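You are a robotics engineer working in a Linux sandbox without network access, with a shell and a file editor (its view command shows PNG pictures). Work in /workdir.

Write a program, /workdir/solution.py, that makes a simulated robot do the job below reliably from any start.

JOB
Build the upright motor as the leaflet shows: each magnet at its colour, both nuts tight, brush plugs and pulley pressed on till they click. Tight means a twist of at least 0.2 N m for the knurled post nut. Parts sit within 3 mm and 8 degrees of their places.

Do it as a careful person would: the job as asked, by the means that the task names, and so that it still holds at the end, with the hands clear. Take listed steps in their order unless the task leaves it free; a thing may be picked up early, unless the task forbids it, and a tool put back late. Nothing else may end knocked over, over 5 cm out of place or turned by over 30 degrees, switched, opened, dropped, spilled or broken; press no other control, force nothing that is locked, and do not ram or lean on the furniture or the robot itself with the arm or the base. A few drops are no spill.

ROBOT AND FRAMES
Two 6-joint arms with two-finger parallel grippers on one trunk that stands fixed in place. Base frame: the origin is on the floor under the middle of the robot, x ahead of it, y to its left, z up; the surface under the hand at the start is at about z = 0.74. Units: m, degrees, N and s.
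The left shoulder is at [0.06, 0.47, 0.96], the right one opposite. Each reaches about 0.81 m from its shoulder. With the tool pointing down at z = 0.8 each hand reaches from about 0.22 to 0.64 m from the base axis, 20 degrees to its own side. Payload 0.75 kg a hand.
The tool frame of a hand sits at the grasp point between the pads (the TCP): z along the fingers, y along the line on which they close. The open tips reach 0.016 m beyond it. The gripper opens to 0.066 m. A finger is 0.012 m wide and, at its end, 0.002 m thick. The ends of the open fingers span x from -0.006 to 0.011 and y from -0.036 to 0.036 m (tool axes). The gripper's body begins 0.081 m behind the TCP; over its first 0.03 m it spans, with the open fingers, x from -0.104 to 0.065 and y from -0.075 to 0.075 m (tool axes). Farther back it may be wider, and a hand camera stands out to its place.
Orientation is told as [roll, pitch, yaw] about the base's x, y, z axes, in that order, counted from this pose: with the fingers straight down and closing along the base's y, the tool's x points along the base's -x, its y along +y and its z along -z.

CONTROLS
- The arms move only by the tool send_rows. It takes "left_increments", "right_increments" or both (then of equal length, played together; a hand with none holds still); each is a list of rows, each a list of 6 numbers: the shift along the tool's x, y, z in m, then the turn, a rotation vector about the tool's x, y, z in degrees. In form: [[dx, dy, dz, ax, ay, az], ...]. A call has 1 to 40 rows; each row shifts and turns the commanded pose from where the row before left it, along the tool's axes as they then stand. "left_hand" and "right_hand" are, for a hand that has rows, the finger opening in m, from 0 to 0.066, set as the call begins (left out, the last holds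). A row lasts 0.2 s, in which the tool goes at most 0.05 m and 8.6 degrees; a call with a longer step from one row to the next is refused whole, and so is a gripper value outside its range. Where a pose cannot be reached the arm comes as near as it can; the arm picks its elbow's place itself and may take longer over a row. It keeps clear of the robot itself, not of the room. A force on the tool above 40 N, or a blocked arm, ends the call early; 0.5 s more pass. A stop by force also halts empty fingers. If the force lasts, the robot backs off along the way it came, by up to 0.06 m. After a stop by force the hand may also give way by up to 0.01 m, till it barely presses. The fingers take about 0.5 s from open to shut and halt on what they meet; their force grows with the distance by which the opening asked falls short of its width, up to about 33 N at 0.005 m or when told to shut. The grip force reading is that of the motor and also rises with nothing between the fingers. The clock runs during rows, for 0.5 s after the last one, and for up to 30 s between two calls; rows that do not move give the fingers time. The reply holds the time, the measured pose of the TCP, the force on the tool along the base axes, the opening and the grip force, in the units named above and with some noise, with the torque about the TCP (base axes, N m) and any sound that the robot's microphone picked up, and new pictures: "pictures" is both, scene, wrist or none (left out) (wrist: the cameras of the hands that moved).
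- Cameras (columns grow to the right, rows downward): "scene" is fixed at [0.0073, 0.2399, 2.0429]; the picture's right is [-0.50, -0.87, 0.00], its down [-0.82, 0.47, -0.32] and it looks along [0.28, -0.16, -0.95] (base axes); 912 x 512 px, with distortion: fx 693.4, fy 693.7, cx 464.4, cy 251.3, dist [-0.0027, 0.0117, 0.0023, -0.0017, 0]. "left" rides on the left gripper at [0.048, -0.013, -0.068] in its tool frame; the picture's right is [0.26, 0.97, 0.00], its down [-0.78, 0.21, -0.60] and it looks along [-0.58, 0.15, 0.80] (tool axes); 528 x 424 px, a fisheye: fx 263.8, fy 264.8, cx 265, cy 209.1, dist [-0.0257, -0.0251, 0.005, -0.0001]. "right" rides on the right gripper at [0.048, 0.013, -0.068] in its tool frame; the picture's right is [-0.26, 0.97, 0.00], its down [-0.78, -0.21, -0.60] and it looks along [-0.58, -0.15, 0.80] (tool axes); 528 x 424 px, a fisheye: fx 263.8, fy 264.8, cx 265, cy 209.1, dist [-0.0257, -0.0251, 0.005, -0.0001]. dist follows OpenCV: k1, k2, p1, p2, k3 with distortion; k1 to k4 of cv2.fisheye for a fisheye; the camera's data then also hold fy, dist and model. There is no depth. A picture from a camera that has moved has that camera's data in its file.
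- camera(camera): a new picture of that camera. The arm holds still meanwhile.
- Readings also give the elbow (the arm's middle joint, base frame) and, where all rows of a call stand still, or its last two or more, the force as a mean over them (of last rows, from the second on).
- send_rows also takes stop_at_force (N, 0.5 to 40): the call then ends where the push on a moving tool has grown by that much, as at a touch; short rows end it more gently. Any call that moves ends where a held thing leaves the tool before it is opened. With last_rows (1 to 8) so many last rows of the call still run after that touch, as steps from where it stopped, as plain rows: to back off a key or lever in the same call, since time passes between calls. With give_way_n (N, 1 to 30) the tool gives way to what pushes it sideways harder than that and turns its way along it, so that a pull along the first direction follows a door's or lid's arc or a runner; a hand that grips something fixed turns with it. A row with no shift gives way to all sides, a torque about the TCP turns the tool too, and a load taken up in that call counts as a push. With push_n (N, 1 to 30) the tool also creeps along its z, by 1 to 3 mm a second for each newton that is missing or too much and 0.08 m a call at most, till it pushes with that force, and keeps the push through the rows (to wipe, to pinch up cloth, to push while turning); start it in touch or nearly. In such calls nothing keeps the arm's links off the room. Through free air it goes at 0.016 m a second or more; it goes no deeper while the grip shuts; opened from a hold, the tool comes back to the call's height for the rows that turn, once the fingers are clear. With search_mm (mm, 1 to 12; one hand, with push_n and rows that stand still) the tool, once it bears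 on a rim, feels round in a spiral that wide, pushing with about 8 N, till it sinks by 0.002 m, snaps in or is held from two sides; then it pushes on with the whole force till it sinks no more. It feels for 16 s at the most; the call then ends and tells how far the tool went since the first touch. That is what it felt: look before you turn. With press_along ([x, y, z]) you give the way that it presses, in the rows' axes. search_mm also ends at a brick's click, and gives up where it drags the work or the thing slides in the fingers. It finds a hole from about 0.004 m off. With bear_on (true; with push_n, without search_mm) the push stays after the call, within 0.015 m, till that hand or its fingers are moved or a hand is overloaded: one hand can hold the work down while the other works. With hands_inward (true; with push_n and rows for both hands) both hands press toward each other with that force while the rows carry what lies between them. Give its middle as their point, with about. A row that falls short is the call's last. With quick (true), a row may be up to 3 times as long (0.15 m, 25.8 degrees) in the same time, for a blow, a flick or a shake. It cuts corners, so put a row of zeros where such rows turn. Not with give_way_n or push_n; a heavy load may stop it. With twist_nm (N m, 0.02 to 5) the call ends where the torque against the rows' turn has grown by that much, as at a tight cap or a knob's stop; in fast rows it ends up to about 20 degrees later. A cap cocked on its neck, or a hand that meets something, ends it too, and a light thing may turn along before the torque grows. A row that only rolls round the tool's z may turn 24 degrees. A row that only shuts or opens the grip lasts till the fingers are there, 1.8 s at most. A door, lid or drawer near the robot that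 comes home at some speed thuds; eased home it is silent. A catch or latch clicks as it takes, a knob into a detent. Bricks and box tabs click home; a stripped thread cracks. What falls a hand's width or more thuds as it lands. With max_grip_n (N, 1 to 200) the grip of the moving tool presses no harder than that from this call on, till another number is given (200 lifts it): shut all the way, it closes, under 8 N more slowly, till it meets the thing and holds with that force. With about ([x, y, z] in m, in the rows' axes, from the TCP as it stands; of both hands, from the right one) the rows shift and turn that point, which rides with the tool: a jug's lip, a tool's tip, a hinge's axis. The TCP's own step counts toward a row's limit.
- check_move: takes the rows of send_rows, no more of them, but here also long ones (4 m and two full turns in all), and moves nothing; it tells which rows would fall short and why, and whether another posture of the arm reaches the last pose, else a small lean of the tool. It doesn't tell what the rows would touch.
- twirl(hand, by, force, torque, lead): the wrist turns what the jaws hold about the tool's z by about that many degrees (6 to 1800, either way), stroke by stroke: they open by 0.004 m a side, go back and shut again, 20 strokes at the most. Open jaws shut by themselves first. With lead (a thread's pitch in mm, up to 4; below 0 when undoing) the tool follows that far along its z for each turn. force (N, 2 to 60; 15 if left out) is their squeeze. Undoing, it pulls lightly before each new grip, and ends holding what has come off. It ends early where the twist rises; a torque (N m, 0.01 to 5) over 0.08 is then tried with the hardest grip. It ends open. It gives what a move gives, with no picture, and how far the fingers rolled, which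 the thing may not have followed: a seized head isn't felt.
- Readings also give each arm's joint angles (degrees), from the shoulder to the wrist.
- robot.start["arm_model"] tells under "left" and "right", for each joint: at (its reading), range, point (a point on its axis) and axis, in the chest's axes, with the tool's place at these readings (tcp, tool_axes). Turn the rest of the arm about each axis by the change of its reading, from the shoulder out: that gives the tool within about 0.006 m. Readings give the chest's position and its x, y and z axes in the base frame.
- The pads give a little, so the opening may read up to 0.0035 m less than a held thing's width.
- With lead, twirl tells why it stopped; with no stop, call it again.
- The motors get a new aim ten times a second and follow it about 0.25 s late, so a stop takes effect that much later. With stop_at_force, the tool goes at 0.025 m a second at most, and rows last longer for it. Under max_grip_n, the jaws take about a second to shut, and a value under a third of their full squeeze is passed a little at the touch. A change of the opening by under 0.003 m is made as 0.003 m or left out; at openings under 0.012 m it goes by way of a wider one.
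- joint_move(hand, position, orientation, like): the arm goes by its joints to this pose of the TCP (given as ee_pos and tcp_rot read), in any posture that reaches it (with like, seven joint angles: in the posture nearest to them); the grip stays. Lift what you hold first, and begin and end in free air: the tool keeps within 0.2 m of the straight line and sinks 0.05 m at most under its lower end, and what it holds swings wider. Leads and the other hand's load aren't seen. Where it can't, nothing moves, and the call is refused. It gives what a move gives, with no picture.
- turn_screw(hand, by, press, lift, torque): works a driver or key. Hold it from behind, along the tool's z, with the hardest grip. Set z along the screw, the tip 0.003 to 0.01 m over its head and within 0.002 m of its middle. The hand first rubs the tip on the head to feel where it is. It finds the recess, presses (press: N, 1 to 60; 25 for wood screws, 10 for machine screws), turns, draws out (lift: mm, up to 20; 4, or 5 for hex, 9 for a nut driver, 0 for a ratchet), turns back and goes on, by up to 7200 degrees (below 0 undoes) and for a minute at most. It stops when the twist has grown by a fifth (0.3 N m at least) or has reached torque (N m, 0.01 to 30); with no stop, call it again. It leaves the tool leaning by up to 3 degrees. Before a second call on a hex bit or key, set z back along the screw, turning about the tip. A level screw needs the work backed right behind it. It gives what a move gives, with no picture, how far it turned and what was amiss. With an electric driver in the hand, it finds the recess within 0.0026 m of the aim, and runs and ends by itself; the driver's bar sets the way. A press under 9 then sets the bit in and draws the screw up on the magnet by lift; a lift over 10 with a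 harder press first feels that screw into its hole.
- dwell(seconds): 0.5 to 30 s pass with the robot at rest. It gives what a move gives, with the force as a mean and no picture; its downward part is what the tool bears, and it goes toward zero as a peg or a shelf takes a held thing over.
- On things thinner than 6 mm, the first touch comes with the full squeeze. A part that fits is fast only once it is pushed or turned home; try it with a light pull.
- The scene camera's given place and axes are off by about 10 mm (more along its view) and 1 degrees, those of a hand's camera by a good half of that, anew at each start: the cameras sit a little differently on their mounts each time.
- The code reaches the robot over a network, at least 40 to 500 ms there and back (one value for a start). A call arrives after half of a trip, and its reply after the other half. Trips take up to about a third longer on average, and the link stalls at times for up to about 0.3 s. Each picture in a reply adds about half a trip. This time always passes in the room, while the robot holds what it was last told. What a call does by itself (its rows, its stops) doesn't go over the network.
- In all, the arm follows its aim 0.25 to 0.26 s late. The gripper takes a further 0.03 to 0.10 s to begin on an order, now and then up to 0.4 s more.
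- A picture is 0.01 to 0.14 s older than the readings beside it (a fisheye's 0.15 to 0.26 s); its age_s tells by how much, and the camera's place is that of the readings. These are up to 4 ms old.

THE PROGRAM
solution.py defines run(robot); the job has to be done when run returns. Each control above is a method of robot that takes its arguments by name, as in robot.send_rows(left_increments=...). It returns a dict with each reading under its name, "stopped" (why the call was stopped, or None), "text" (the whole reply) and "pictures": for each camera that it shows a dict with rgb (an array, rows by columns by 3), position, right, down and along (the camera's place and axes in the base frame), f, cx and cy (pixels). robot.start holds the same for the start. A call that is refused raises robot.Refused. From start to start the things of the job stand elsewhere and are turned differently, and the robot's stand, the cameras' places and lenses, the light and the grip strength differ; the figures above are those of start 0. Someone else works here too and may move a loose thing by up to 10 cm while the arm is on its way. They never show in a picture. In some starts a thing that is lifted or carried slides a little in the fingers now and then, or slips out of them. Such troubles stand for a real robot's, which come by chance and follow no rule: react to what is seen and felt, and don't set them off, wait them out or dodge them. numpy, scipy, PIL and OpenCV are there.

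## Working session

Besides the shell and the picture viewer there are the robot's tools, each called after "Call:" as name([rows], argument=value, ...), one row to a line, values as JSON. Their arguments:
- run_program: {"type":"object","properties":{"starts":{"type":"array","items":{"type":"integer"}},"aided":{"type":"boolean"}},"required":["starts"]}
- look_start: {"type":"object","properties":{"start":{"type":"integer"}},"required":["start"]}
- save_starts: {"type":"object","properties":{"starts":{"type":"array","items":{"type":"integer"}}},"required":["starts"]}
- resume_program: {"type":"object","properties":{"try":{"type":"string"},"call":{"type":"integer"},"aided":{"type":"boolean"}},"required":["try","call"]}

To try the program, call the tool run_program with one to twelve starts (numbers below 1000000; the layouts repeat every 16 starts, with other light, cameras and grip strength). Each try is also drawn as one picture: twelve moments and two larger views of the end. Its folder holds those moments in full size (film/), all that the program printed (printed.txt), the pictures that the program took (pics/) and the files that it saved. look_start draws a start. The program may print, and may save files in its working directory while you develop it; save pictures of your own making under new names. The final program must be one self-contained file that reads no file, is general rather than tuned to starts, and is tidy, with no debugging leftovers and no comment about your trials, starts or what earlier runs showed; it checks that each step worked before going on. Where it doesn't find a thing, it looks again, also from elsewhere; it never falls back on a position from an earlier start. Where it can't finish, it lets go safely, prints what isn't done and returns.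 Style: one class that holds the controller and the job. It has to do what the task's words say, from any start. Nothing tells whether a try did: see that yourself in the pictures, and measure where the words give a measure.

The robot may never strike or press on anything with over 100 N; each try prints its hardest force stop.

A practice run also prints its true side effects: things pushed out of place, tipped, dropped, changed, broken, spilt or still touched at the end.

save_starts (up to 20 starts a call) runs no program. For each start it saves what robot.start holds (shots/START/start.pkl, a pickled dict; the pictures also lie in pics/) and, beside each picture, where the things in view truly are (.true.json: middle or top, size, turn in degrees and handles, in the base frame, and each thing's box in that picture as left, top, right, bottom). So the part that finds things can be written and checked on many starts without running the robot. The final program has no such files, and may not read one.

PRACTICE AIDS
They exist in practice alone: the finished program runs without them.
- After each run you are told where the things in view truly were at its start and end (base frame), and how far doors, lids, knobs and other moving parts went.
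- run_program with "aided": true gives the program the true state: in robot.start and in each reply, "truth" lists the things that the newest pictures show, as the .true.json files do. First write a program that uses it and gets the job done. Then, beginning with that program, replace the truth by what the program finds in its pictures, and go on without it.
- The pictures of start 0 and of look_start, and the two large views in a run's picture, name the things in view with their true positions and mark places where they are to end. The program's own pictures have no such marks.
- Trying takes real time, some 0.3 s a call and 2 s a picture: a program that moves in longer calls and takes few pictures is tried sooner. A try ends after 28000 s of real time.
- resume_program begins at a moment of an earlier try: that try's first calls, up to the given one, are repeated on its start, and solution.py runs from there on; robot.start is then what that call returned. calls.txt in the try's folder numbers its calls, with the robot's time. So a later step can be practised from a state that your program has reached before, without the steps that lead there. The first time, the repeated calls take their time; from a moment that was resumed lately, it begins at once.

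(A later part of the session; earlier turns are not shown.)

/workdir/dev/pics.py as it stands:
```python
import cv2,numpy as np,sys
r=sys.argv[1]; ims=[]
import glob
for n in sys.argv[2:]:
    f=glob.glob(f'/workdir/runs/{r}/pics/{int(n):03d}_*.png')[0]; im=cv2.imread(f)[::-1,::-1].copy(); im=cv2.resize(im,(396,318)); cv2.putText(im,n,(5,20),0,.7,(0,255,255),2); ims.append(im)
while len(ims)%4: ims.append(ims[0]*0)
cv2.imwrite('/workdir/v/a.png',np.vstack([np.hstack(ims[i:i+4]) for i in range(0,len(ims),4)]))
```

```bash
cd /workdir && python3 dev/pics.py 055_start315 369 373 376 382 386 393 397 398 403 405 407 409 411 413 415 433 437 443 447 450; cat src/d_parts.py
```

```text
# ------------------------------------------------------------------ the parts
# A part's frame has its origin under its middle and z upward as it sits in the motor.

ALL_ROUND, TWO_WAYS = range(0, 360, 15), (0, 180)
UPRIGHT = np.eye(4)
MAGNET_CHORD = 13.4


def on_side(height, middle, way=90):
    return shift(z=height) @ turn('y', way) @ shift(z=-middle)


def upside_down(height):
    return shift(z=height) @ turn('x', 180)


def is_lying(pose):
    return abs(pose[2, 2]) < 0.7


def kind_of(body, colour, width, hold, rests, spins=ALL_ROUND, bearings=(0,), raised=3, spare_holds=(), skews=(0,),
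            rocks=0, flips=False, swivel=0, square=False, sunk=0, blind=0, entry=UPRIGHT, drift=0, proud=0, fastening=None):
    """Describes a kind of part.

    colour: in logs against the table. width, hold, bearings: the span, the point and the directions that the
    fingertips take; on a lying part the point is raised. spare_holds: other widths and points that will do to move it
    about, each with the angle by which it swings round as the fingers shut. skews: sideways leans of the hand for that.
    rests: its poses on the table, the usual one first. rocks: how far it rolls over with its hollow side up.
    spins, flips: the turns that change nothing. swivel: how far it may twist about its z between the fingers.
    square: its flat sides keep it square between them.
    sunk: its height when it stands in the parts block. blind: up to this angle from above, it hides its own way in.
    entry: how it is tilted on that way. drift: how far it is led past its seat, along its x, so that a wall guides it.
    proud: how far it stands above its seat until it is fastened.
    """
    skin = skin_of(body)
    return Record(body=body, skin=skin, colour=colour, width=width, hold=np.array(hold, float), rests=rests, spins=spins,
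                  bearings=bearings, raised=raised, spare_holds=spare_holds, skews=skews, rocks=rocks, flips=flips,
                  swivel=swivel, square=square, sunk=sunk, blind=blind, entry=entry, drift=drift, proud=proud,
                  fastening=fastening, middle=(skin.min(0) + skin.max(0)) / 2)


def magnet(colour):
    """A magnet's origin lies between its lower tips. It goes in with its lower end first along the ring's wall."""
    on_its_back = shift(0, -4, 25.1) @ turn('x', 12) @ on_side(-MAGNET_CHORD, 19.3)
    return kind_of([prism(25.1, 0, 38.6, at=(-MAGNET_CHORD, 0), bore=19.75, arc=(-47.2, 47.2), vivid=True)], colour, 36.8,
                   (3.7, 0, 31), [shift(-5.9), on_its_back, on_side(0, 19.3, -90)], (0,), TWO_WAYS,
                   skews=(0, 10, -10), rocks=12, flips=True, swivel=15, entry=turn('y', -13), drift=5)


RING = kind_of([prism(28.6, 0.4, 31, bore=25.65, edges='bottom sides', step=2),
                prism(28.05, 31, 32.4, bore=25.65, edges='top', step=2)],
               (-0.46, -0.46, -0.47), 58, (0, 0, 16), [UPRIGHT, on_side(29, 16)], flips=True)
RED_MAGNET, BLUE_MAGNET = magnet((-0.35, -0.95, -1.0)), magnet((-0.9, -0.74, -0.37))
ARMATURE = kind_of([prism(2, 0, 12.8, edges='sides'), prism(17.8, 12.8, 41.3), prism(18, 44.1, 51.2),
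                    prism(4.4, 51.2, 51.7, edges='top'), prism(2.9, 51.2, 85, edges='top sides', step=1),
                    prism(1.9, 85, 96.5, edges='sides', step=1), prism(1.05, 96.5, 98, edges='top')],
                   (-0.4, -0.55, -0.62), 36, (0, 0, 42.5), [UPRIGHT, on_side(18, 45)], sunk=9.2)
COLLAR = kind_of([prism(7.3, 0, 8.2, bore=3.5, step=1)], (0.13, 0.18, 0.29), 15, (0, 0, 1.7), [UPRIGHT, on_side(7.4, 3.9)],
                 flips=True)
BRIDGE = kind_of([prism(8, 0, 8, half=(58, 14), step=2,
                        holes=[(0, 0, 3.6), (14.5, 0, 3.1), (-14.5, 0, 3.1), (POST_Y, 0, 3.7), (-POST_Y, 0, 3.7)])],
                 (-0.36, -0.72, -0.77), 28, (0, 0, 1.7), [UPRIGHT], TWO_WAYS,
                 spare_holds=[(28, (side * x, 0, 1.7), swing)
                              for side in (1, -1) for x, swing in ((22, 0), (45, 0), (48, 10), (48, -10))],
                 skews=(0, 4, -4, 7, -7, 10, -10), square=True, blind=27)
NUT = kind_of([prism(6.4, -0.3, 3.5, bore=3.2, edges='bottom hole', step=1), prism(12.1, 3.5, 13, bore=3.2, step=1)],
              (0.1, 0.11, 0), 24.2, (0, 0, 3.8), [UPRIGHT, on_side(12.1, 8), upside_down(13)], proud=5.5, fastening='screw')
PLUG = kind_of([prism(1.3, 0, 2, edges='bottom', step=1), prism(2.55, 2, 17.2, edges='sides', step=1),
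                prism(6.4, 17.2, 29.8, edges='bottom sides', step=1), prism(5.9, 29.8, 30.3, edges='top', step=1),
                prism(3.15, 30.3, 31, edges='top', step=1)],
               (-0.87, -0.88, -0.87), 13, (0, 0, 20), [on_side(6.4, 15.5), upside_down(31)], raised=5,
               spare_holds=[(5.1, (0, 0, 9), 0)], sunk=5.3, blind=23, proud=1.3, fastening='press')
PULLEY = kind_of([prism(14.1, 0.4, 2.4, edges='bottom sides', step=1.2), prism(11, 2.4, 9.6, edges=''),
                  prism(14.1, 9.6, 11.3, edges='bottom sides', step=1.2),
                  prism(13.5, 11.3, 12, bore=2.7, edges='top', step=1.2)],
                 (0.14, 0.04, -0.6), 28, (0, 0, 1.7), [UPRIGHT, on_side(14.1, 6)], raised=4.3, flips=True, proud=1,
                 fastening='press')
BLOCK = kind_of([prism(0, 0, 22, half=(25, 62), step=3, holes=[(0, 33, 5.5), (0, -13.5, 3.2), (0, -46, 3.2)])],
                (0.01, -0.1, -0.28), 50, (0, 0, 11), [UPRIGHT], (0,))

FINGERTIP, TOE = np.array([3.3, 0, 16]), np.array([7.0, 0, 16])
SIGHT = np.array([-0.47, 0, 0.88])  # from the hand's camera to the fingertips
KEY_TOP, BRIDGE_TOP, SHOULDER, SHAFT_TOP = 22.6, 83.0, 99.5, 112.5


def mouth_at(height, play, host=None, aside=0):
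    """An opening that a part's lower end has to find, on a fitted host or on the foot; best met aside along its x."""
    return Record(height=height, play=play, host=host, aside=aside)


# The leaflet's steps: name, kind, seat on the foot, and the mouths on the way down.
MAGNET_MOUTHS = [mouth_at(45.8, 2.2, 'ring', aside=-2)]
STEPS = (
    ('ring', RING, shift(z=13.8), [mouth_at(KEY_TOP, 1.3)]),
    ('red magnet', RED_MAGNET, turn('z', 90) @ shift(MAGNET_CHORD, 0, 16.4), MAGNET_MOUTHS),
    ('blue magnet', BLUE_MAGNET, turn('z', -90) @ shift(MAGNET_CHORD, 0, 16.4), MAGNET_MOUTHS),
    ('armature', ARMATURE, shift(z=14.5), [mouth_at(42.4, 2.0), mouth_at(23, 0.9)]),
    ('collar', COLLAR, shift(z=66.3), [mouth_at(SHAFT_TOP, 2.0, 'armature'), mouth_at(SHOULDER, 0.9, 'armature')]),
    ('bridge', BRIDGE, shift(z=75) @ turn('z', 90),
     [mouth_at(SHAFT_TOP, 1.5, 'armature'), mouth_at(SHOULDER, 0.9), mouth_at(STUD_TOP, 0.9)]),
    ('left nut', NUT, shift(0, POST_Y, BRIDGE_TOP), [mouth_at(STUD_TOP + 0.8, 0.9)]),
    ('right nut', NUT, shift(0, -POST_Y, BRIDGE_TOP), [mouth_at(STUD_TOP + 0.8, 0.9)]),
    ('left plug', PLUG, shift(0, 14.5, 66.4), [mouth_at(BRIDGE_TOP, 0.8, 'bridge')]),
    ('right plug', PLUG, shift(0, -14.5, 66.4), [mouth_at(BRIDGE_TOP, 0.8, 'bridge')]),
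    ('pulley', PULLEY, shift(z=SHOULDER), [mouth_at(SHAFT_TOP, 1.0)]))


def turns_freely(kind, pose):
    return kind.spins is ALL_ROUND and not is_lying(pose)


def yaws_of(kind, rest, step):
    """The turns on the table that make a part in this rest look different."""
    return (0,) if turns_freely(kind, rest) else range(0, 180 if kind.spins is TWO_WAYS else 360, step)


def lines_up(kind, seat, pose, lenience=1.0):
    """Whether a pose lies straight over a seat."""
    off = to_six(invert(seat) @ pose)
    spin = 0 if kind.spins is ALL_ROUND else off[5]
    return length(off[:2]) < 2.6 * lenience and np.hypot(length(off[3:5]), spin) < 7 * lenience


def carries_for(kind, toppled):
    """The ways to hold a part: hand, tool pose in the part's frame, width, and whether that will do to put it in.

    A lying part is taken with the fingertips past its widest line. Where it has rolled over, the hand follows it
    half way and touches its low side first.
    """
    holds = [(kind.width, kind.hold + [0, 0, kind.raised * toppled], 0), *kind.spare_holds]
    steep = [side * lean for side in (1, -1) for lean in (35, 40, 45, 50, *range(60, 141, 10))]
    rolls = sorted({0, kind.rocks / 2, -kind.rocks / 2})
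    turns = (steep, rolls, (0,)) if toppled else (range(-55, 56, 5), (0,), kind.skews)
    for hand, hold, bearing, lean, roll, skew in product(HANDS, holds, kind.bearings, *turns):
        width, at, swing = hold[0], shift(*hold[1]) @ shift(y=-roll / 4), hold[2]
        depth = 2.2 + 2.8 * np.sin(np.radians(lean)) ** 8 + abs(roll) / 4 if toppled else 0
        facing = turn('z', bearing + roll + swing) @ turn('x', skew) @ turn('y', -lean) @ POINTING_DOWN
        grip = at @ facing @ shift(*[0, 0, depth] - FINGERTIP)
        yield Record(hand=hand, grip=grip, width=width, swing=at @ turn('z', swing) @ invert(at), clumsy=1 + abs(swing) / 3,
                     exact=hold is holds[0] and not (skew or roll) and (toppled or abs(lean) <= 40))


def equivalents(kind, poses, skews=(0,)):
    """For each of the poses, all those that look the same and can be gripped as well."""
    lying = is_lying(poses[0])
    spins = np.add.outer(TWO_WAYS, skews).ravel() if lying and kind.spins is ALL_ROUND else kind.spins
    flips = [UPRIGHT, upside_down(2 * kind.middle[2])] if lying and kind.flips else [UPRIGHT]
    return np.array(poses)[:, None] @ np.array([turn('z', spin) @ flip for spin in spins for flip in flips])


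def clearance(body, pose, cloud):
    """About how far a body of convex solids stays from a cloud of points."""
    local = apply(invert(pose), cloud[length(cloud - pose[:3, 3]) < 200])
    return min((local @ solid.planes[:, :3].T + solid.planes[:, 3]).max(1).min(initial=50) for solid in body)


def fit_resting(views, kind, poses, others, unevenness=0.3):
    """Fits a part that rests on the table, starting from each of the poses."""
    frame = shift(*apply(poses[0], kind.middle))
    spread = [2, 2, unevenness, 0.02, 0.02, 0.01 if turns_freely(kind, poses[0]) else 4]
    return best_fit(views, kind.body, poses, spread, others, frame=frame)


def likely_places(plan_at, free, kind, rest):
    """The poses of a resting part, from the plans' corner, at which its edges match best."""
    scores, ways = np.zeros(free.shape, np.float32), np.zeros(free.shape)
    for yaw in yaws_of(kind, rest, 6):
        score = match_on_plan(plan_at, kind.body, turn('z', yaw) @ rest) * free
        ways[score > scores], scores = yaw, np.maximum(scores, score)
    for _ in range(5):
        i, j = np.unravel_index(scores.argmax(), scores.shape)
        cv2.circle(scores, (int(j), int(i)), 8, 0, -1)
        yield shift(CELL * i, CELL * j) @ turn('z', ways[i, j]) @ rest


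def clearest(views, kind, pose, others):
    """The views, by how well they show a part; the best one first."""
    points, place = apply(pose, kind.skin[::5]), pose[:3, 3]
    return sorted(views, key=lambda view: -in_sight(view, points, others).mean() ** 2 / length(view.camera[:3, 3] - place))


def ways_to_rest(views, kind, rest, place, others):
    """For each way that a part in this rest may point, the pose near a place that matches the clearest view best."""
    poses = [shift(*place) @ turn('z', yaw) @ rest for yaw in yaws_of(kind, rest, 10)]
    view = clearest(views, kind, poses[0], others)[0]
    return search(view, kind.body, poses, lattice((18, 18, 0), (1.2, 1.2, 1)), 1.2, others)


def relief(bodies, points):
    """The heights of upright bodies over points on the table."""
    heights = points[:, 2]
    for body, pose in bodies:
        local = apply(invert(pose), points)[:, :2]
        for solid in body:
            heights = np.maximum(heights, np.where(within(solid, local - solid.at, -0.5), pose[2, 3] + solid.high, 0))
    return heights


def ways_to_perch(views, kind, motor):
    """The poses in which a part that has dropped onto the motor, and lies there at a slant, matches the pictures best."""
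    foot, span, spots = motor[0][1], 150, lattice((50, 70), (2, 2)).astype(int)
    heights = relief(motor, apply(foot, lattice((span, span, 0), (1, 1, 1)))).reshape(2 * span + 1, -1) - foot[2, 3]
    maps, step = [edge_maps(view, 2.0, kind.body[0].vivid) for view in views], min(int(400 / np.ptp(kind.skin)), 24)
    slants = [from_six([0, 0, 0, *angles]) for angles in lattice((42, 42, 0), (14, 14, 1)) if length(angles) < 45]
    poses = [slant @ turn('z', yaw) @ kind.rests[0] for slant in slants for yaw in yaws_of(kind, kind.rests[0], step)]
    poses += [turn('z', yaw) @ rest for rest in kind.rests[1:] for yaw in yaws_of(kind, rest, step)]
    poses += [slant for slant in slants if is_lying(kind.rests[0])]
    scores, ways = np.zeros(len(spots)), np.zeros((len(spots), 4, 4))
    for pose in poses:
        pose = shift(*-apply(pose, kind.middle)) @ pose
        skin = apply(pose, kind.skin[::len(kind.skin) // 150 + 1])
        i, j = (spots[:, None] + skin[:, :2].round().astype(int) + span).T
        shifts = np.c_[spots, (heights[i, j] - skin[:, 2:]).max(0)] @ foot[:3, :3].T
        score = sum(match_edges(view, edges, kind.body, foot @ pose, shifts, (), 40) for view, edges in zip(views, maps))
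        better = score > scores
        scores[better], ways[better] = score[better], foot @ pose
        ways[better, :3, 3] += shifts[better]
    for _ in range(20):
        best = scores.argmax()
        scores[length(spots - spots[best]) < 5] = 0
        yield ways[best]


def examine(views, kind, pose, others, perched=False):
    """Fits a loose part in the views that show it best, and rates it by its edges and its colour."""
    views = clearest(views, kind, pose, others)[:4]
    if perched:
        spread, frame = [4, 4, 4, 9, 9, 0.01 if turns_freely(kind, pose) else 9], shift(*apply(pose, kind.middle))
        pose = fit(views, kind.body, pose, spread, others, frame=frame, reaches=(6, 5, 4, 3, 2)).pose
    found = fit_resting(views, kind, [pose], others)
    tints = [colour for colour in (tint(view, kind.body, found.pose, others) for view in views) if colour is not None]
    off = np.median(tints, 0) - kind.colour + 0.25 * perched if len(tints) > 1 else np.full(3, 9.0)
    hue, hue_off = kind.colour - np.mean(kind.colour), off - off.mean()
    hue_off -= hue * np.clip(hue_off @ hue / (hue @ hue), 0, 1)  # colours are deeper in the shade
    found.merit = found.support * found.seen / (found.seen + 8) - (1 + perched) * hue_off @ hue_off - off.mean() ** 2 / 2
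    if kind.rocks:  # the edges of a hollow that faces up are faint
        found.merit -= 0.07 * found.pose[2, 0]
    return found
```

View /workdir/v/a.png

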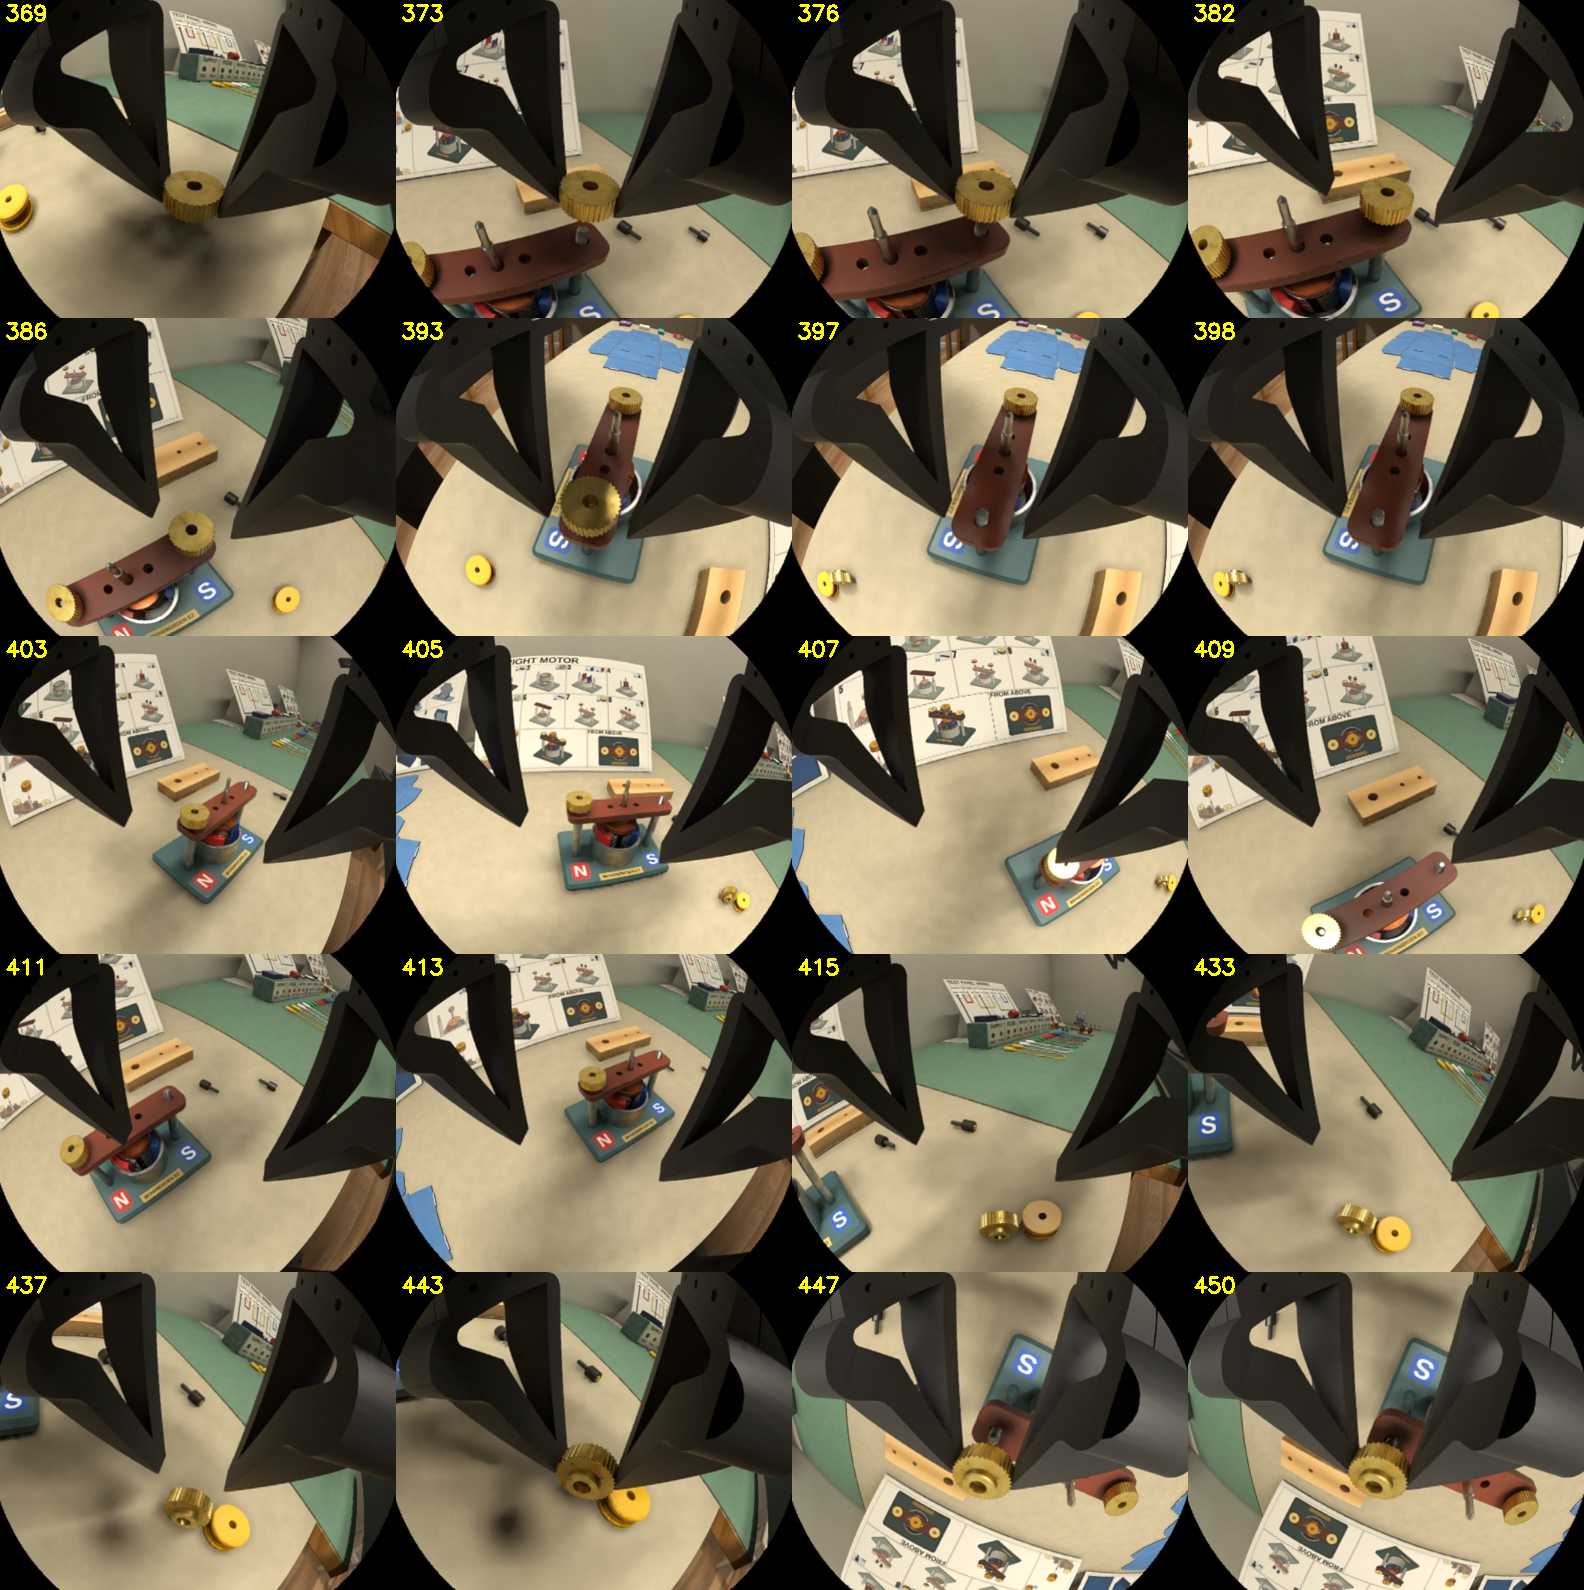

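```bash
cd /workdir; ls runs/055_start317/pics | grep png | tr '\n' ' ' | sed 's/.png//g' | cut -c1-1900; echo; ls dev; cat dev/rig.py
```

```text
000_left 000_right 000_scene 004_right 008_right 011_right 014_right 017_right 020_right 023_right 025_right 028_right 030_right 033_right 038_left 041_left 044_left 047_left 050_left 053_left 056_left 058_left 061_left 063_left 066_left 069_left 071_left 076_left 081_left 086_left 093_left 096_left 099_left 103_left 109_left 113_left 127_left 132_left 134_left 137_left 139_left 141_left 143_left 146_left 148_left 153_right 155_right 158_right 160_right 162_right 164_right 167_right 169_right 171_right 173_right 175_right 178_right 180_right 183_left 186_left 188_left 190_left 192_left 194_left 197_left 199_left 201_left 203_left 205_left 208_left 210_left 214_right 217_right 220_right 222_right 224_right 226_right 228_right 230_right 233_right 235_right 237_right 239_right 241_right 246_left 248_left 250_left 252_left 254_left 256_left 259_left 261_left 263_left 265_left 267_left 270_left 272_left 276_right 278_right 284_left 287_left 291_left 295_left 301_left 305_left 319_left 323_left 326_left 330_left 335_left 338_left 351_left 355_left 358_left 363_left 368_left 371_left 383_left 386_left 389_left 394_left 399_left 406_left 415_left 418_left 420_left 428_left 431_left 439_left 441_left 446_left 450_left 454_left 468_left 471_left 476_left 481_left 486_left 489_left 497_left 500_left 511_left 520_left 524_left 528_left 532_left 537_left 545_left 549_left 569_left 572_left 575_left 581_left 585_left 587_left 593_left 596_left 604_left 611_left 621_left 625_left 629_left 633_left 638_left 646_left 666_left 672_right 674_right 679_right 681_right 692_left 696_left 700_left 705_left 709_left 721_left 724_left 735_left 740_right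 743_right 745_right 747_right 749_right 752_right 759_right 765_right 768_right 777_left 779_left 783_left 788_left 790_left 803_left 807_left 811_left 817_left 822_left 825_left 837_left 

__pycache__
armstat.py
asm.py
bot.py
bristat.py
briyaw.py
cal.py
cal2.py
calls.py
cases.py
crowded.py
depths.py
dims.py
dropped.py
drops.py
drops2.py
drops3.py
ed.py
effort.py
errs.py
fake.py
fake2.py
farbridge.py
farpicks.py
feet.py
feet2.py
final.py
fing.py
g
gaps.py
geofit.py
held.py
hosts.py
kin.py
layouts.py
lying.py
lyplan.py
lyrest.py
lytruth.py
mag.py
mag2.py
magslide.py
magstat.py
magyaw.py
models.py
mont.py
motor.py
motor028.py
motor030.py
motor031.py
moved.py
moves.py
nudge.py
nuts.py
opdrift.py
opens.py
peckbias.py
pecks.py
pecks2.py
perch.py
pic.py
pics.py
plans.py
plot.py
plugs.py
randplans.py
replay.py
respot.py
rig.py
rim.py
sheet.py
sheet2.py
sights.py
slack.py
sol_026.py
strip.py
strokes.py
strokes2.py
struck.py
surv.py
surv2.py
tails.py
toppled.py
tr.py
track.py
upto.py
vis.py
wrapper.py
wrapper_copy.py
"""dev harness: logs calls, checkpoints the builder"""
import pickle, numpy as np, time, os, cv2, glob
cv2.setNumThreads(1)
np.set_printoptions(precision=2, suppress=True, linewidth=200)
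class Logged:
    base=0
    def __init__(s, robot):
        s._r=robot; s.start=robot.start; s.Refused=robot.Refused; s.log=[dict(name='start',kw={},r=robot.start,tag='')]; s.tag=''
    def __getattr__(s,name):
        def f(**kw):
            r=getattr(s._r,name)(**kw); s.log.append(dict(name=name,kw=kw,r=r,tag=s.tag)); return r
        return f
    def save(s): pickle.dump(s.log,open('log.pkl','wb'))
def truth(r,name): return [t for t in r.get('truth',[]) if name in t['name']]
def true_pose(t):
    """pose of a part (my frames) from a truth entry"""
    import motor as m
    c=np.array(t['centre'])*1e3; n=t['name']; yaw=t['yaw']; h=t['size'][2]*1e3
    if 'foot' in n or 'block' in n: yaw+=90
    if 'plug' in n and c[2]<750: return m.shift(*c)@m.turn('z',yaw)@m.turn('y',-90)@m.shift(z=-15.5)
    if 'plug' in n: h=31
    M=m.shift(*c)@m.turn('z',yaw)@m.shift(z=-h/2)
    return M@m.shift(-5.9) if 'magnet' in n else M
def layout(s):
    import json
    d={}
    for f in glob.glob(f'/workdir/shots/{s%16}/pics/*.true.json'):
        for t in json.load(open(f))['things']:
            if 'centre' in t and 'size' in t: d[(t['name'],tuple(t['centre']))]=t
    return list(d.values())
def true_poses(things,correct=np.eye(4)):
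    import motor as m
    out={}
    for name in [s[0] for s in m.STEPS]+['parts block']:
        key={'ring':'yoke ring','left nut':'nut','right nut':'nut','left plug':'brush plug','right plug':'brush plug'}.get(name,name)
        T=sorted([t for t in things if key in t['name']],key=lambda t:-t['centre'][1])
        if T: out[name]=correct@true_pose(T[-1] if 'right' in name else T[0])
    return out
def fill(b,things,correct=np.eye(4)):
    import motor as m
    for k,v in true_poses(things,correct).items(): b.parts[k].pose=v
    b.area=m.Delaunay(np.vstack([[pose[:2,3] for _,pose in b.scenery()],b.foot[:2,3]+m.lattice((100,150),(100,150))]))
def overlay(view,body,pose,others=(),out=420,half=None):
    import motor as m
    _,uv,_,_=m.visible_edges(view,body,pose,others)
    if not len(uv): uv=np.array([[264.,212]]); half=200
    c=(uv.min(0)+uv.max(0))/2; half=half or (uv.max(0)-uv.min(0)).max()/2+14; s=out/2/half
    im=cv2.warpAffine(view.lens['rgb'][:,:,::-1],np.array([[-s,0,out/2+s*c[0]],[0,-s,out/2+s*c[1]]]),(out,out),flags=cv2.INTER_CUBIC)
    im=(255*(im/255.)**.75).astype(np.uint8)
    for u in uv: cv2.circle(im,tuple(int(v) for v in (out/2-(u-c)*s)*4),3,(0,255,0),-1,cv2.LINE_8,2)
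    return im
KINDS='RING RED_MAGNET BLUE_MAGNET ARMATURE COLLAR BRIDGE NUT PLUG PULLEY BLOCK'.split()
def instrument(b,R,folder='dbg'):
    os.makedirs(folder,exist_ok=True); out=open('debug.txt','a')
    def debug(tag,view,body,found,info=None):
        n=len(R.log)-1+R.base; line=f"{n} {tag} "+(f"sup {found.support:.2f} n {found.seen:.0f} " if found is not None else '')+(' '.join(str(x if isinstance(x,(str,list,bool)) else np.round(x,2)) for x in info) if isinstance(info,tuple) else str(info))
        if tag=='DONE':
            line+=f" t={b.reply['time_s']:.0f} "+str([(t['name'][:9],(np.array(t['centre'])*1e3).round().astype(int).tolist(),t['yaw'],t.get('tilt')) for t in [t for l in R.log if l['r'].get('pictures') for t in [l['r'].get('truth',[])]][-1] if (info.split()[-1] in t['name'] or 'foot' in t['name']) and 'centre' in t and 'size' in t])
        out.write(line+'\n'); out.flush()
        if tag in('DONE','MISHAP','route'): checkpoint(b,R,f'{n:04d}')
        if view is not None:
            im=overlay(view,body,found.pose); cv2.putText(im,f'{n} {tag} {found.support:.2f}',(4,14),0,.5,(0,0,255),1); cv2.imwrite(f"{folder}/{n:04d}_{tag.replace(' ','_')}.jpg",im)
    b.debug=debug; record_cases(b,R)
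def record_cases(b,R):
    os.makedirs('cases',exist_ok=True)
    def wrap(name):
        old=getattr(b,name)
        def f(*a):
            checkpoint(b,R,f"cases/{len(R.log)-1+R.base:04d}_{name}_{a[0] if isinstance(a[0],str) else getattr(a[0],'name','')}".replace(' ','-')); return old(*a)
        setattr(b,name,f)
    for name in 'confirm refit_held refit_motor refit_host gap_under'.split(): wrap(name)
def checkpoint(b,R,name):
    d={k:v for k,v in b.__dict__.items() if k not in('robot','debug','reply') and not callable(v)}
    import sys; m=sys.modules[type(b).__module__]
    kinds={id(getattr(m,k)):k for k in KINDS}
    class P(pickle.Pickler):
        def persistent_id(s,o): return kinds.get(id(o))
    with open(f'{name}.pkl' if '/' in name else f'ck_{name}.pkl','wb') as f: P(f).dump((d,len(R.log)-1+R.base))
def restore(b,R,path):
    import motor as m
    class U(pickle.Unpickler):
        def persistent_load(s,k): return getattr(m,k.upper(),None)
    d,R.base=U(open(path,'rb')).load(); b.__dict__.update(d); b.robot=R; b.reply=R.start
    if isinstance(b.sightings,list): b.sightings={(h,*q):(s,1) for h,q,s in b.sightings}
    names=[s[0] for s in m.STEPS]; last=max([i for i,n in enumerate(names) if b.parts[n].fitted or any(a.held is b.parts[n] for a in b.arms.values())],default=-1)
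    for i,n in enumerate(names+['parts block']):
        if not hasattr(b.parts[n],'done'): b.parts[n].done=i<last
        if not hasattr(b.parts[n],'failures'): b.parts[n].failures=[]
def notes(r): return [l for l in r['text'].split('\n') if not l.startswith(('left_','right_','chest','left joints','right joints'))]
def all_truth(log):
    d={}
    for l in log:
        for t in l['r'].get('truth',[]):
            if 'centre' in t and 'size' in t: d.setdefault((t['name'],tuple(np.round(t['centre'],2))),t)
    return list(d.values())
def resume(robot,run,n):
    """builder as it stood after call n of an earlier try (held/fitted state is that of the last checkpoint)"""
    import motor as m, dims
    L=dims.log_of(run); b=dims.builder(run,n); n0=b.robot.base; R=Logged(robot); R.base=n
    for l in L[n0+1:n+1]:
        b.reply=l['r']
        for h in m.HANDS:
            if h+'_increments' in l['kw']:
                a=b.arms[h]; a.parked=False
                for row in l['kw'][h+'_increments']: a.command=a.command@m.from_six(np.array(row)*[1e3,1e3,1e3,1,1,1])
                if l['r']['stopped']: a.command=b.reading(h)
    b.robot=R; b.reply=robot.start; instrument(b,R); return b,R
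def seen_truth(b,*names): return [(t['name'][:4],(np.array(t['centre'])*1e3).round().astype(int).tolist(),t['yaw']) for t in b.reply.get('truth',[]) if any(n in t['name'] for n in names) and 'centre' in t and t['centre'][2]>.77]
```

```bash
cd /workdir && python3 dev/pics.py 055_start317 96 99 103 109 113 127 132 134 137 139 146 148 278 284 287 291 295 301 305 319
```

```text
(no output)
```

View /workdir/v/a.png

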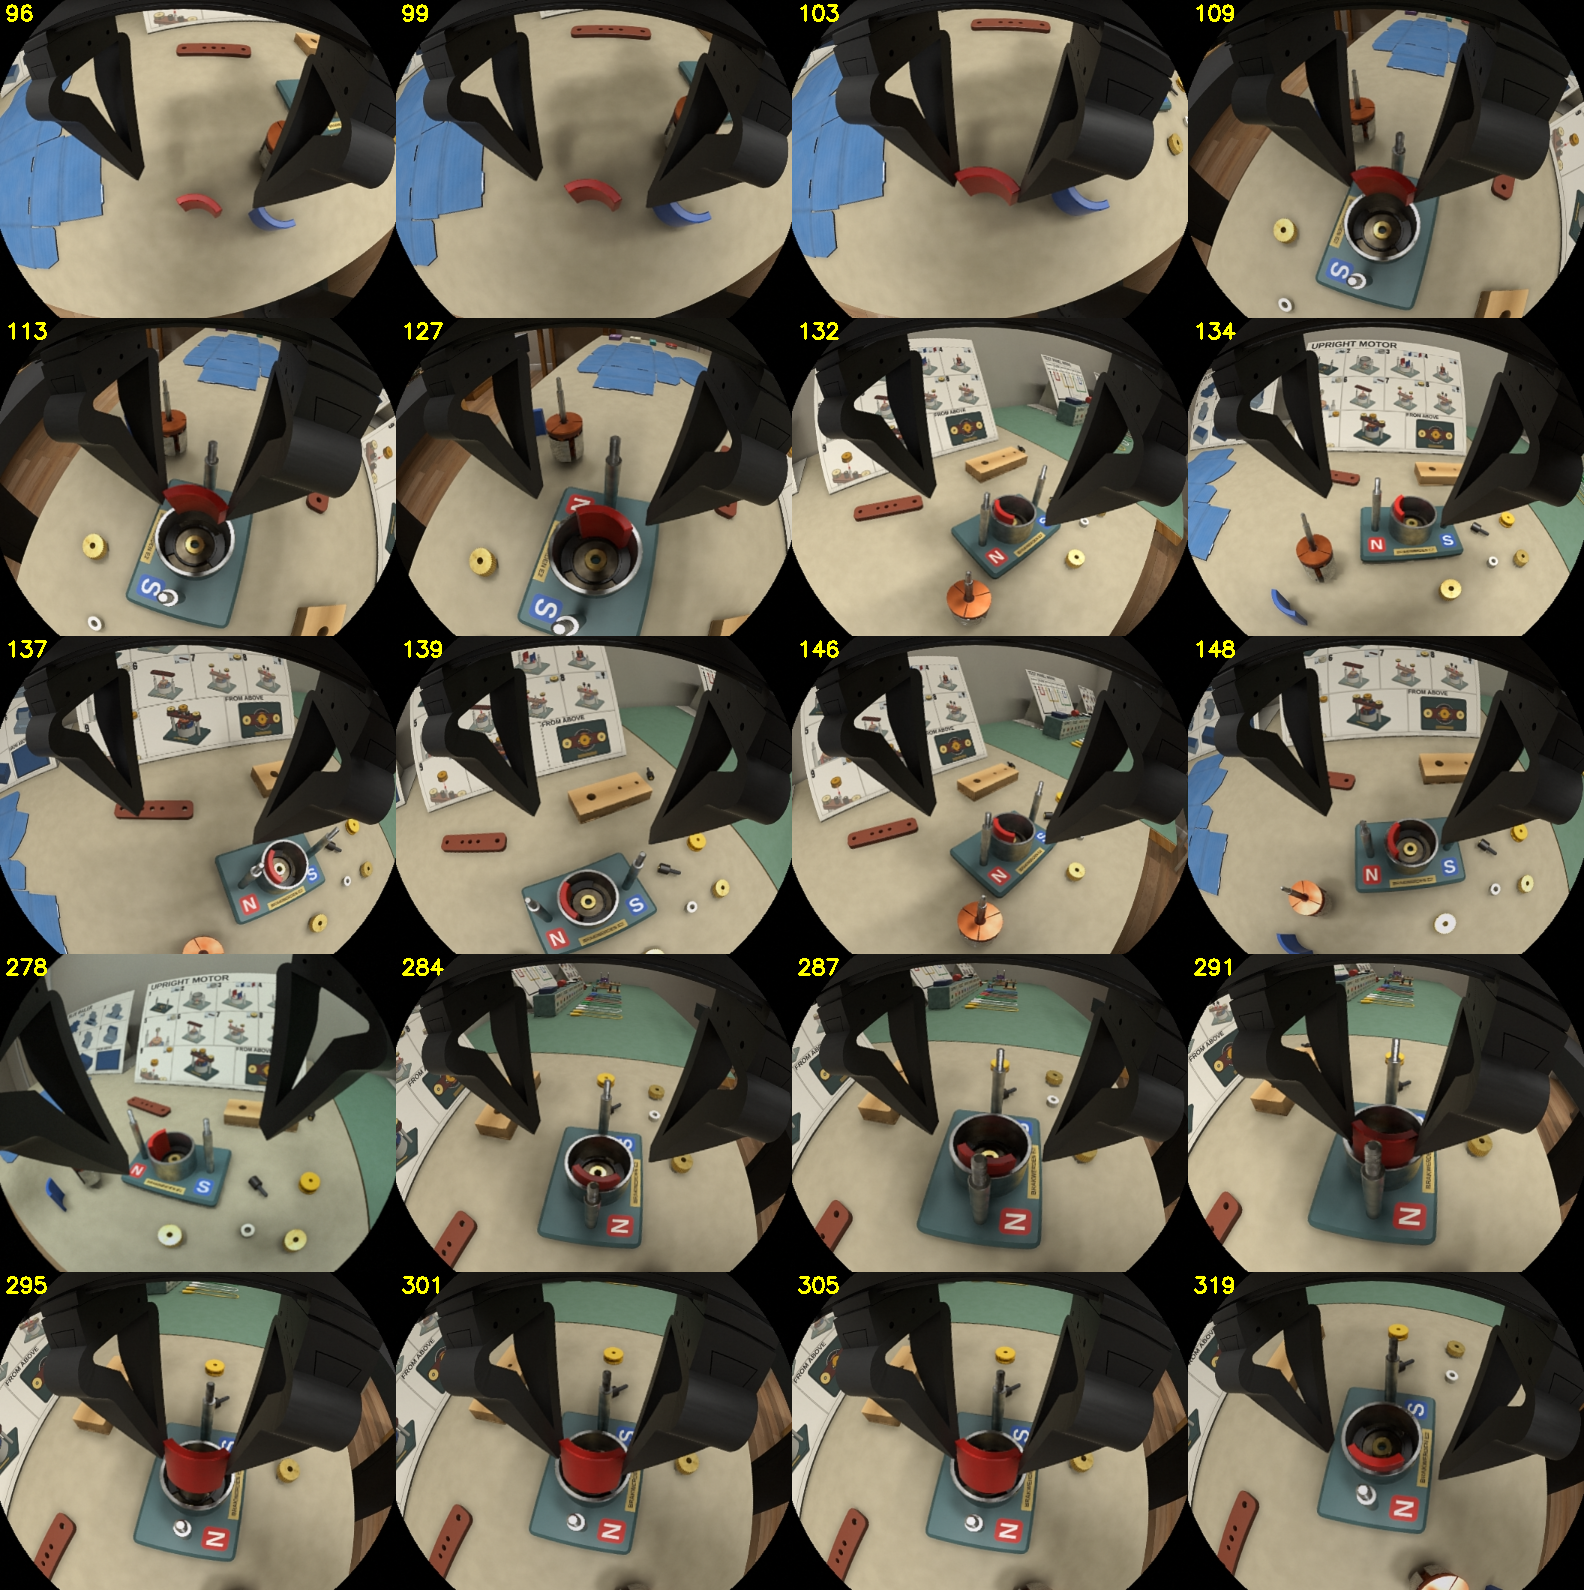

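```bash
cd /workdir && cat runs/055_start315/pics/393_left.json | cut -c1-900; echo; sed -n 325,372p runs/055_start315/calls.txt | tr '\n' ';'; echo; sed -n 113,290p src/e_control.py
```

```text
{"position": [0.4579, -0.0306, 0.9191], "right": [-0.9635, -0.2644, -0.0407], "down": [-0.2458, 0.8152, 0.5244], "along": [-0.1055, 0.5153, -0.8505], "f": 263.8, "cx": 265.0, "cy": 209.1, "fy": 264.8, "dist": [-0.0257, -0.0251, 0.005, -0.0001], "model": "fisheye", "age_s": 0.201}

325 846.6 s send_rows;326 849.0 s send_rows;327 849.8 s send_rows;328 852.5 s send_rows;329 854.9 s send_rows;330 855.7 s send_rows;331 858.4 s send_rows;332 860.8 s send_rows;333 862.0 s send_rows;334 864.9 s send_rows;335 867.3 s send_rows;336 868.1 s send_rows;337 869.6 s send_rows;338 874.8 s send_rows;339 875.6 s send_rows;340 878.0 s send_rows;341 880.6 s send_rows;342 881.6 s send_rows;343 882.4 s send_rows;344 883.5 s send_rows;345 884.9 s send_rows;346 885.7 s send_rows;347 896.2 s send_rows;348 897.2 s send_rows;349 900.8 s send_rows;350 901.6 s send_rows;351 902.8 s send_rows;352 904.8 s send_rows;353 913.6 s send_rows;354 916.8 s send_rows;355 917.6 s send_rows;356 922.3 s send_rows;357 923.1 s send_rows;358 930.0 s send_rows;359 930.9 s send_rows;360 934.1 s send_rows;361 934.9 s send_rows;362 937.8 s send_rows;363 938.6 s send_rows;364 942.9 s send_rows;365 943.7 s send_rows;366 958.8 s send_rows;367 959.6 s send_rows;368 968.6 s send_rows;369 971.6 s send_rows;370 980.5 s send_rows;371 982.7 s send_rows;372 983.5 s send_rows;
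    def play(self, hand, rows, end, opening=None, **options):
        """Plays rows that lead the command to the pose end. Tells why the robot stopped them, if it did."""
        arm = self.arms[hand]
        options[hand + '_increments'] = (np.array(rows, float) / [1000, 1000, 1000, 1, 1, 1]).tolist()
        if opening is not None:
            options[hand + '_hand'] = float(np.clip(opening, 0, WIDE_OPEN)) / 1000
        try:
            self.reply = self.robot.send_rows(**options)
        except self.robot.Refused as refusal:
            raise RuntimeError(f'a move was refused: {refusal}') from refusal
        stopped = self.reply['stopped']
        arm.command = self.reading(hand) if stopped or 'out of reach' in self.reply['text'] else end
        arm.parked = False
        heard = str(self.reply.get('heard'))
        self.clicked = (self.clicked or 'snap' in heard or 'click' in heard) and 'pop' not in heard
        self.debug('stopped', None, None, None, stopped) if stopped else None
        self.debug('heard', None, None, None, self.reply['heard']) if self.reply.get('heard') else None
        self.debug('reach', None, None, None, [l for l in self.reply['text'].split('\n') if 'reach' in l]) if 'out of reach' in self.reply['text'] else None
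        if arm.held and self.opening(hand) < max(arm.held.width - 5, 1):
            part, arm.held = arm.held, None
            self.squeeze(hand, part.width + 5)
            self.lose(part, self.tool(hand), 'is not between the fingers any more')
        return stopped

    def send(self, hand, path, rest=1, may_stop=False, **options):
        """Plays a path of joint angles, given as the motors are to read them. Tells whether it ran to its end."""
        arm = self.arms[hand]
        waypoints, commands = [arm.command, *(forward(arm.shoulder, q) for q in path)], []
        for a, b in zip(waypoints, waypoints[1:]):
            step = to_six(invert(a) @ b)
            count = int(max(length(step[:3]) / 45, length(step[3:]) / 8)) + 1
            commands += [blend(a, b, (i + 1) / count) for i in range(count)]
        commands += waypoints[-1:] * rest
        for first in range(0, len(commands), 40):
            rows, reached = [], arm.command
            for command in commands[first:first + 40]:
                step = to_six(invert(reached) @ command)
                rows.append(np.r_[step[:3].round(1), step[3:].round(2)])  # as the robot rounds them
                reached = reached @ from_six(rows[-1])
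            stopped = self.play(hand, rows, reached, **options)
            if stopped and not may_stop:
                raise RuntimeError(f'the {hand} arm was {stopped}')
            if stopped:
                return False
        return True

    def roll(self, hand, angle, step, wait=0, **options):
        """Turns the wrist alone, after waiting some rows for the fingers. Tells why it was stopped, if it was."""
        q, count = self.aims(hand), int(abs(angle) / step) + 1
        each = round(angle / count, 2)
        stopped = self.play(hand, [[0] * 6] * wait + [[0, 0, 0, 0, 0, each]] * count,
                            self.arms[hand].command @ turn('z', each * count), **options)
        if stopped:
            self.send(hand, [np.r_[q[:5], self.angles(hand)[5]]], rest=0, may_stop=True)
        return stopped

    def squeeze(self, hand, opening, **options):
        return self.send(hand, [], rest=4, opening=opening, **options)

    def reachable(self, hand, tool, reach=590):
        """The pose, drawn toward the shoulder as far as is needed to reach it."""
        wrist = apply(tool, [0, 0, -WRIST_TO_TCP]) - self.arms[hand].shoulder
        spare = min(np.sqrt(reach ** 2 - wrist[2] ** 2) / length(wrist[:2]) - 1, 0)
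        return shift(*(spare * wrist[:2])) @ tool

    def aloft(self, hand, tool):
        """The pose, raised until the hand and what it holds pass over everything on the table."""
        points = skin_of(fingers(WIDE_OPEN) + HOUSING)
        held = self.arms[hand].held
        if held:
            points = np.vstack([points, apply(invert(held.grip), held.kind.skin)])
        return self.reachable(hand, shift(z=max(self.table + 132 - apply(tool, points)[:, 2].min(), 0)) @ tool)

    def travel(self, hand, goal, opening=None, rest=1):
        """Goes up, across and down to a true pose. The fingers take a new opening only when they are up."""
        arm = self.arms[hand]

        def upright_way(tool):
            heights = np.arange(0, self.aloft(hand, tool)[2, 3] - tool[2, 3], 14)
            return [joints(arm.shoulder, self.reachable(hand, shift(z=z) @ tool, 594)) - arm.offsets for z in heights]

        start = self.tool(hand)
        ends = [joints(arm.shoulder, self.aloft(hand, tool)) for tool in (start, goal)]
        count = int(np.abs(ends[1] - ends[0]) @ [1 / 3, 1 / 5, 1 / 5, 1 / 9, 1 / 9, 1 / 9]) + 2
        across = [joints(arm.shoulder, self.aloft(hand, forward(arm.shoulder, q))) - arm.offsets
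                  for q in np.linspace(*ends, count)]
        up = upright_way(start)[1:] + across[:1]
        if opening is not None and len(up) > 1:
            self.send(hand, up, rest=0)
            up = []
        self.send(hand, up + across + upright_way(goal)[::-1], rest=rest, opening=opening)

    def park(self, hand):
        side = HANDS[hand]
        if not self.arms[hand].parked:
            self.travel(hand, shift(300, side * 420, self.table + 260) @ turn('z', -side * 12) @ POINTING_DOWN, rest=0)
            self.arms[hand].parked = True

    def make_way_for(self, hand):
        for other in HANDS:
            if other != hand:
                self.park(other)

    def nearer_hand(self, pose):
        return min(HANDS, key=lambda hand: length(pose[:2, 3] - self.arms[hand].shoulder[:2]))

    def look_at(self, hand, place, distance, bearing=0, slant=25, roll=0):
        """Takes a picture from the shoulder's side that has a place on the table in its clear part."""
        arm, target = self.arms[hand], np.array([max(place[0], 240), place[1], self.table])
        facing = turn('z', heading(target - arm.shoulder) + HANDS[hand] * bearing)
        for lean in range(slant - 20, 50, 3):
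            tool = facing @ turn('y', -lean) @ turn('z', roll) @ POINTING_DOWN
            sight = apply(tool @ turn('y', -20), [0, 0, distance])
            tool[:3, 3] = target - sight - apply(tool, arm.mount[:3, 3])
            tool[:3, 3] += sight / sight[2] * max(self.table + 155 - tool[2, 3], 0)
            if length(apply(tool, [0, 0, -WRIST_TO_TCP]) - arm.shoulder) < 575:
                break
        self.make_way_for(hand)
        self.travel(hand, tool, WIDE_OPEN)
        return self.look(hand)

    # ---------------------------------------------------------- fine motion

    def glide(self, hand, goal, pace=8.0, **options):
        """Moves straight to a true pose, taking the joints' present lag along."""
        shoulder, start = self.arms[hand].shoulder, self.tool(hand)
        lag = self.aims(hand) - joints(shoulder, start)
        way = to_six(invert(start) @ goal)
        count = int(max(length(way[:3]) / pace, length(way[3:]) / 5)) + 1
        shares = np.linspace(0, 1, count + 1)[1:]
        self.send(hand, [joints(shoulder, blend(start, goal, share)) + lag for share in shares], **options)

    def lift(self, hand, height):
        self.glide(hand, self.reachable(hand, shift(z=height) @ self.tool(hand), 596), pace=5)

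    def settle(self, hand, goal, tolerance=1.2, tries=5, point=FINGERTIP):
        """Corrects the arm in free air until a point on the tool is where it lies in a true pose."""
        arm = self.arms[hand]
        for _ in range(tries):
            off = to_six(invert(goal @ shift(*point)) @ self.tool(hand) @ shift(*point))
            if length(off[:3]) < tolerance and length(off[3:5]) < 1 and abs(off[5]) < tolerance / 2:
                return
            if length(off[:3]) < 4 and length(off[3:5]) < 1:
                self.bounce(hand, self.steer(hand, self.aims(hand), point, -0.7 * goal[:3, :3] @ off[:3], -0.7 * off[5]))
            else:
                self.bounce(hand, self.aims(hand) + 0.8 * (joints(arm.shoulder, goal) - arm.offsets - self.angles(hand)))
        self.debug('unsettled', None, None, None, to_six(invert(goal @ shift(*point)) @ self.tool(hand) @ shift(*point)))

    def steer(self, hand, q, point, way, spin=0.0):
        """Joint angles that move a point on the tool a short way and spin the tool, by the joints that follow best."""
        shoulder = self.arms[hand].shoulder
        at = forward(shoulder, q) @ shift(*point)
        rates = np.transpose([to_six(invert(at) @ forward(shoulder, q + 0.01 * unit) @ shift(*point)) for unit in np.eye(6)])
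        wanted = np.r_[way @ at[:3, :3] * 4 / max(length(way), 4), spin]
        return q + JOINT_READINESS * np.linalg.lstsq(100 * rates[[0, 1, 2, 5]] * JOINT_READINESS, wanted, rcond=None)[0]

    def bounce(self, hand, q, height=22.0, guided=False):
        """Comes down onto the joint angles from above, which takes up the play and repeats better than a small step.

        A part that is guided on its way must not swing aside, so the wrist waits while the shoulder takes up its slack.
        """
        shoulder, slack = self.arms[hand].shoulder, SHOULDER_SLACK * np.eye(6)[1]
        up = joints(shoulder, self.reachable(hand, shift(z=height - 12 * guided) @ forward(shoulder, q), 600)) - q
        if guided:
            path = [q - slack, q + up - slack, q + up - slack] + [q + share * up for share in (1, 0.65, 0.4, 0.2, 0)]
        else:
            path = [q + share * up for share in (1, 1, 1, 0.7, 0.45, 0.3, 0.15, 0)]
        self.send(hand, path, give_way_n=30)

    def loaded(self, hand, q, point, force):
        """Joint aims that make the arm, stopped at the angles q, press down with a force at a point on the tool."""
        shoulder = self.arms[hand].shoulder
        levers = [apply(forward(shoulder, q + 0.01 * unit) - forward(shoulder, q), point)[2] for unit in np.eye(6)]
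        return q - np.degrees(force * np.array(levers) / np.radians(10) / JOINT_STIFFNESS)

    # ---------------------------------------------------------- planning

    def strain(self, hand, tools):
```

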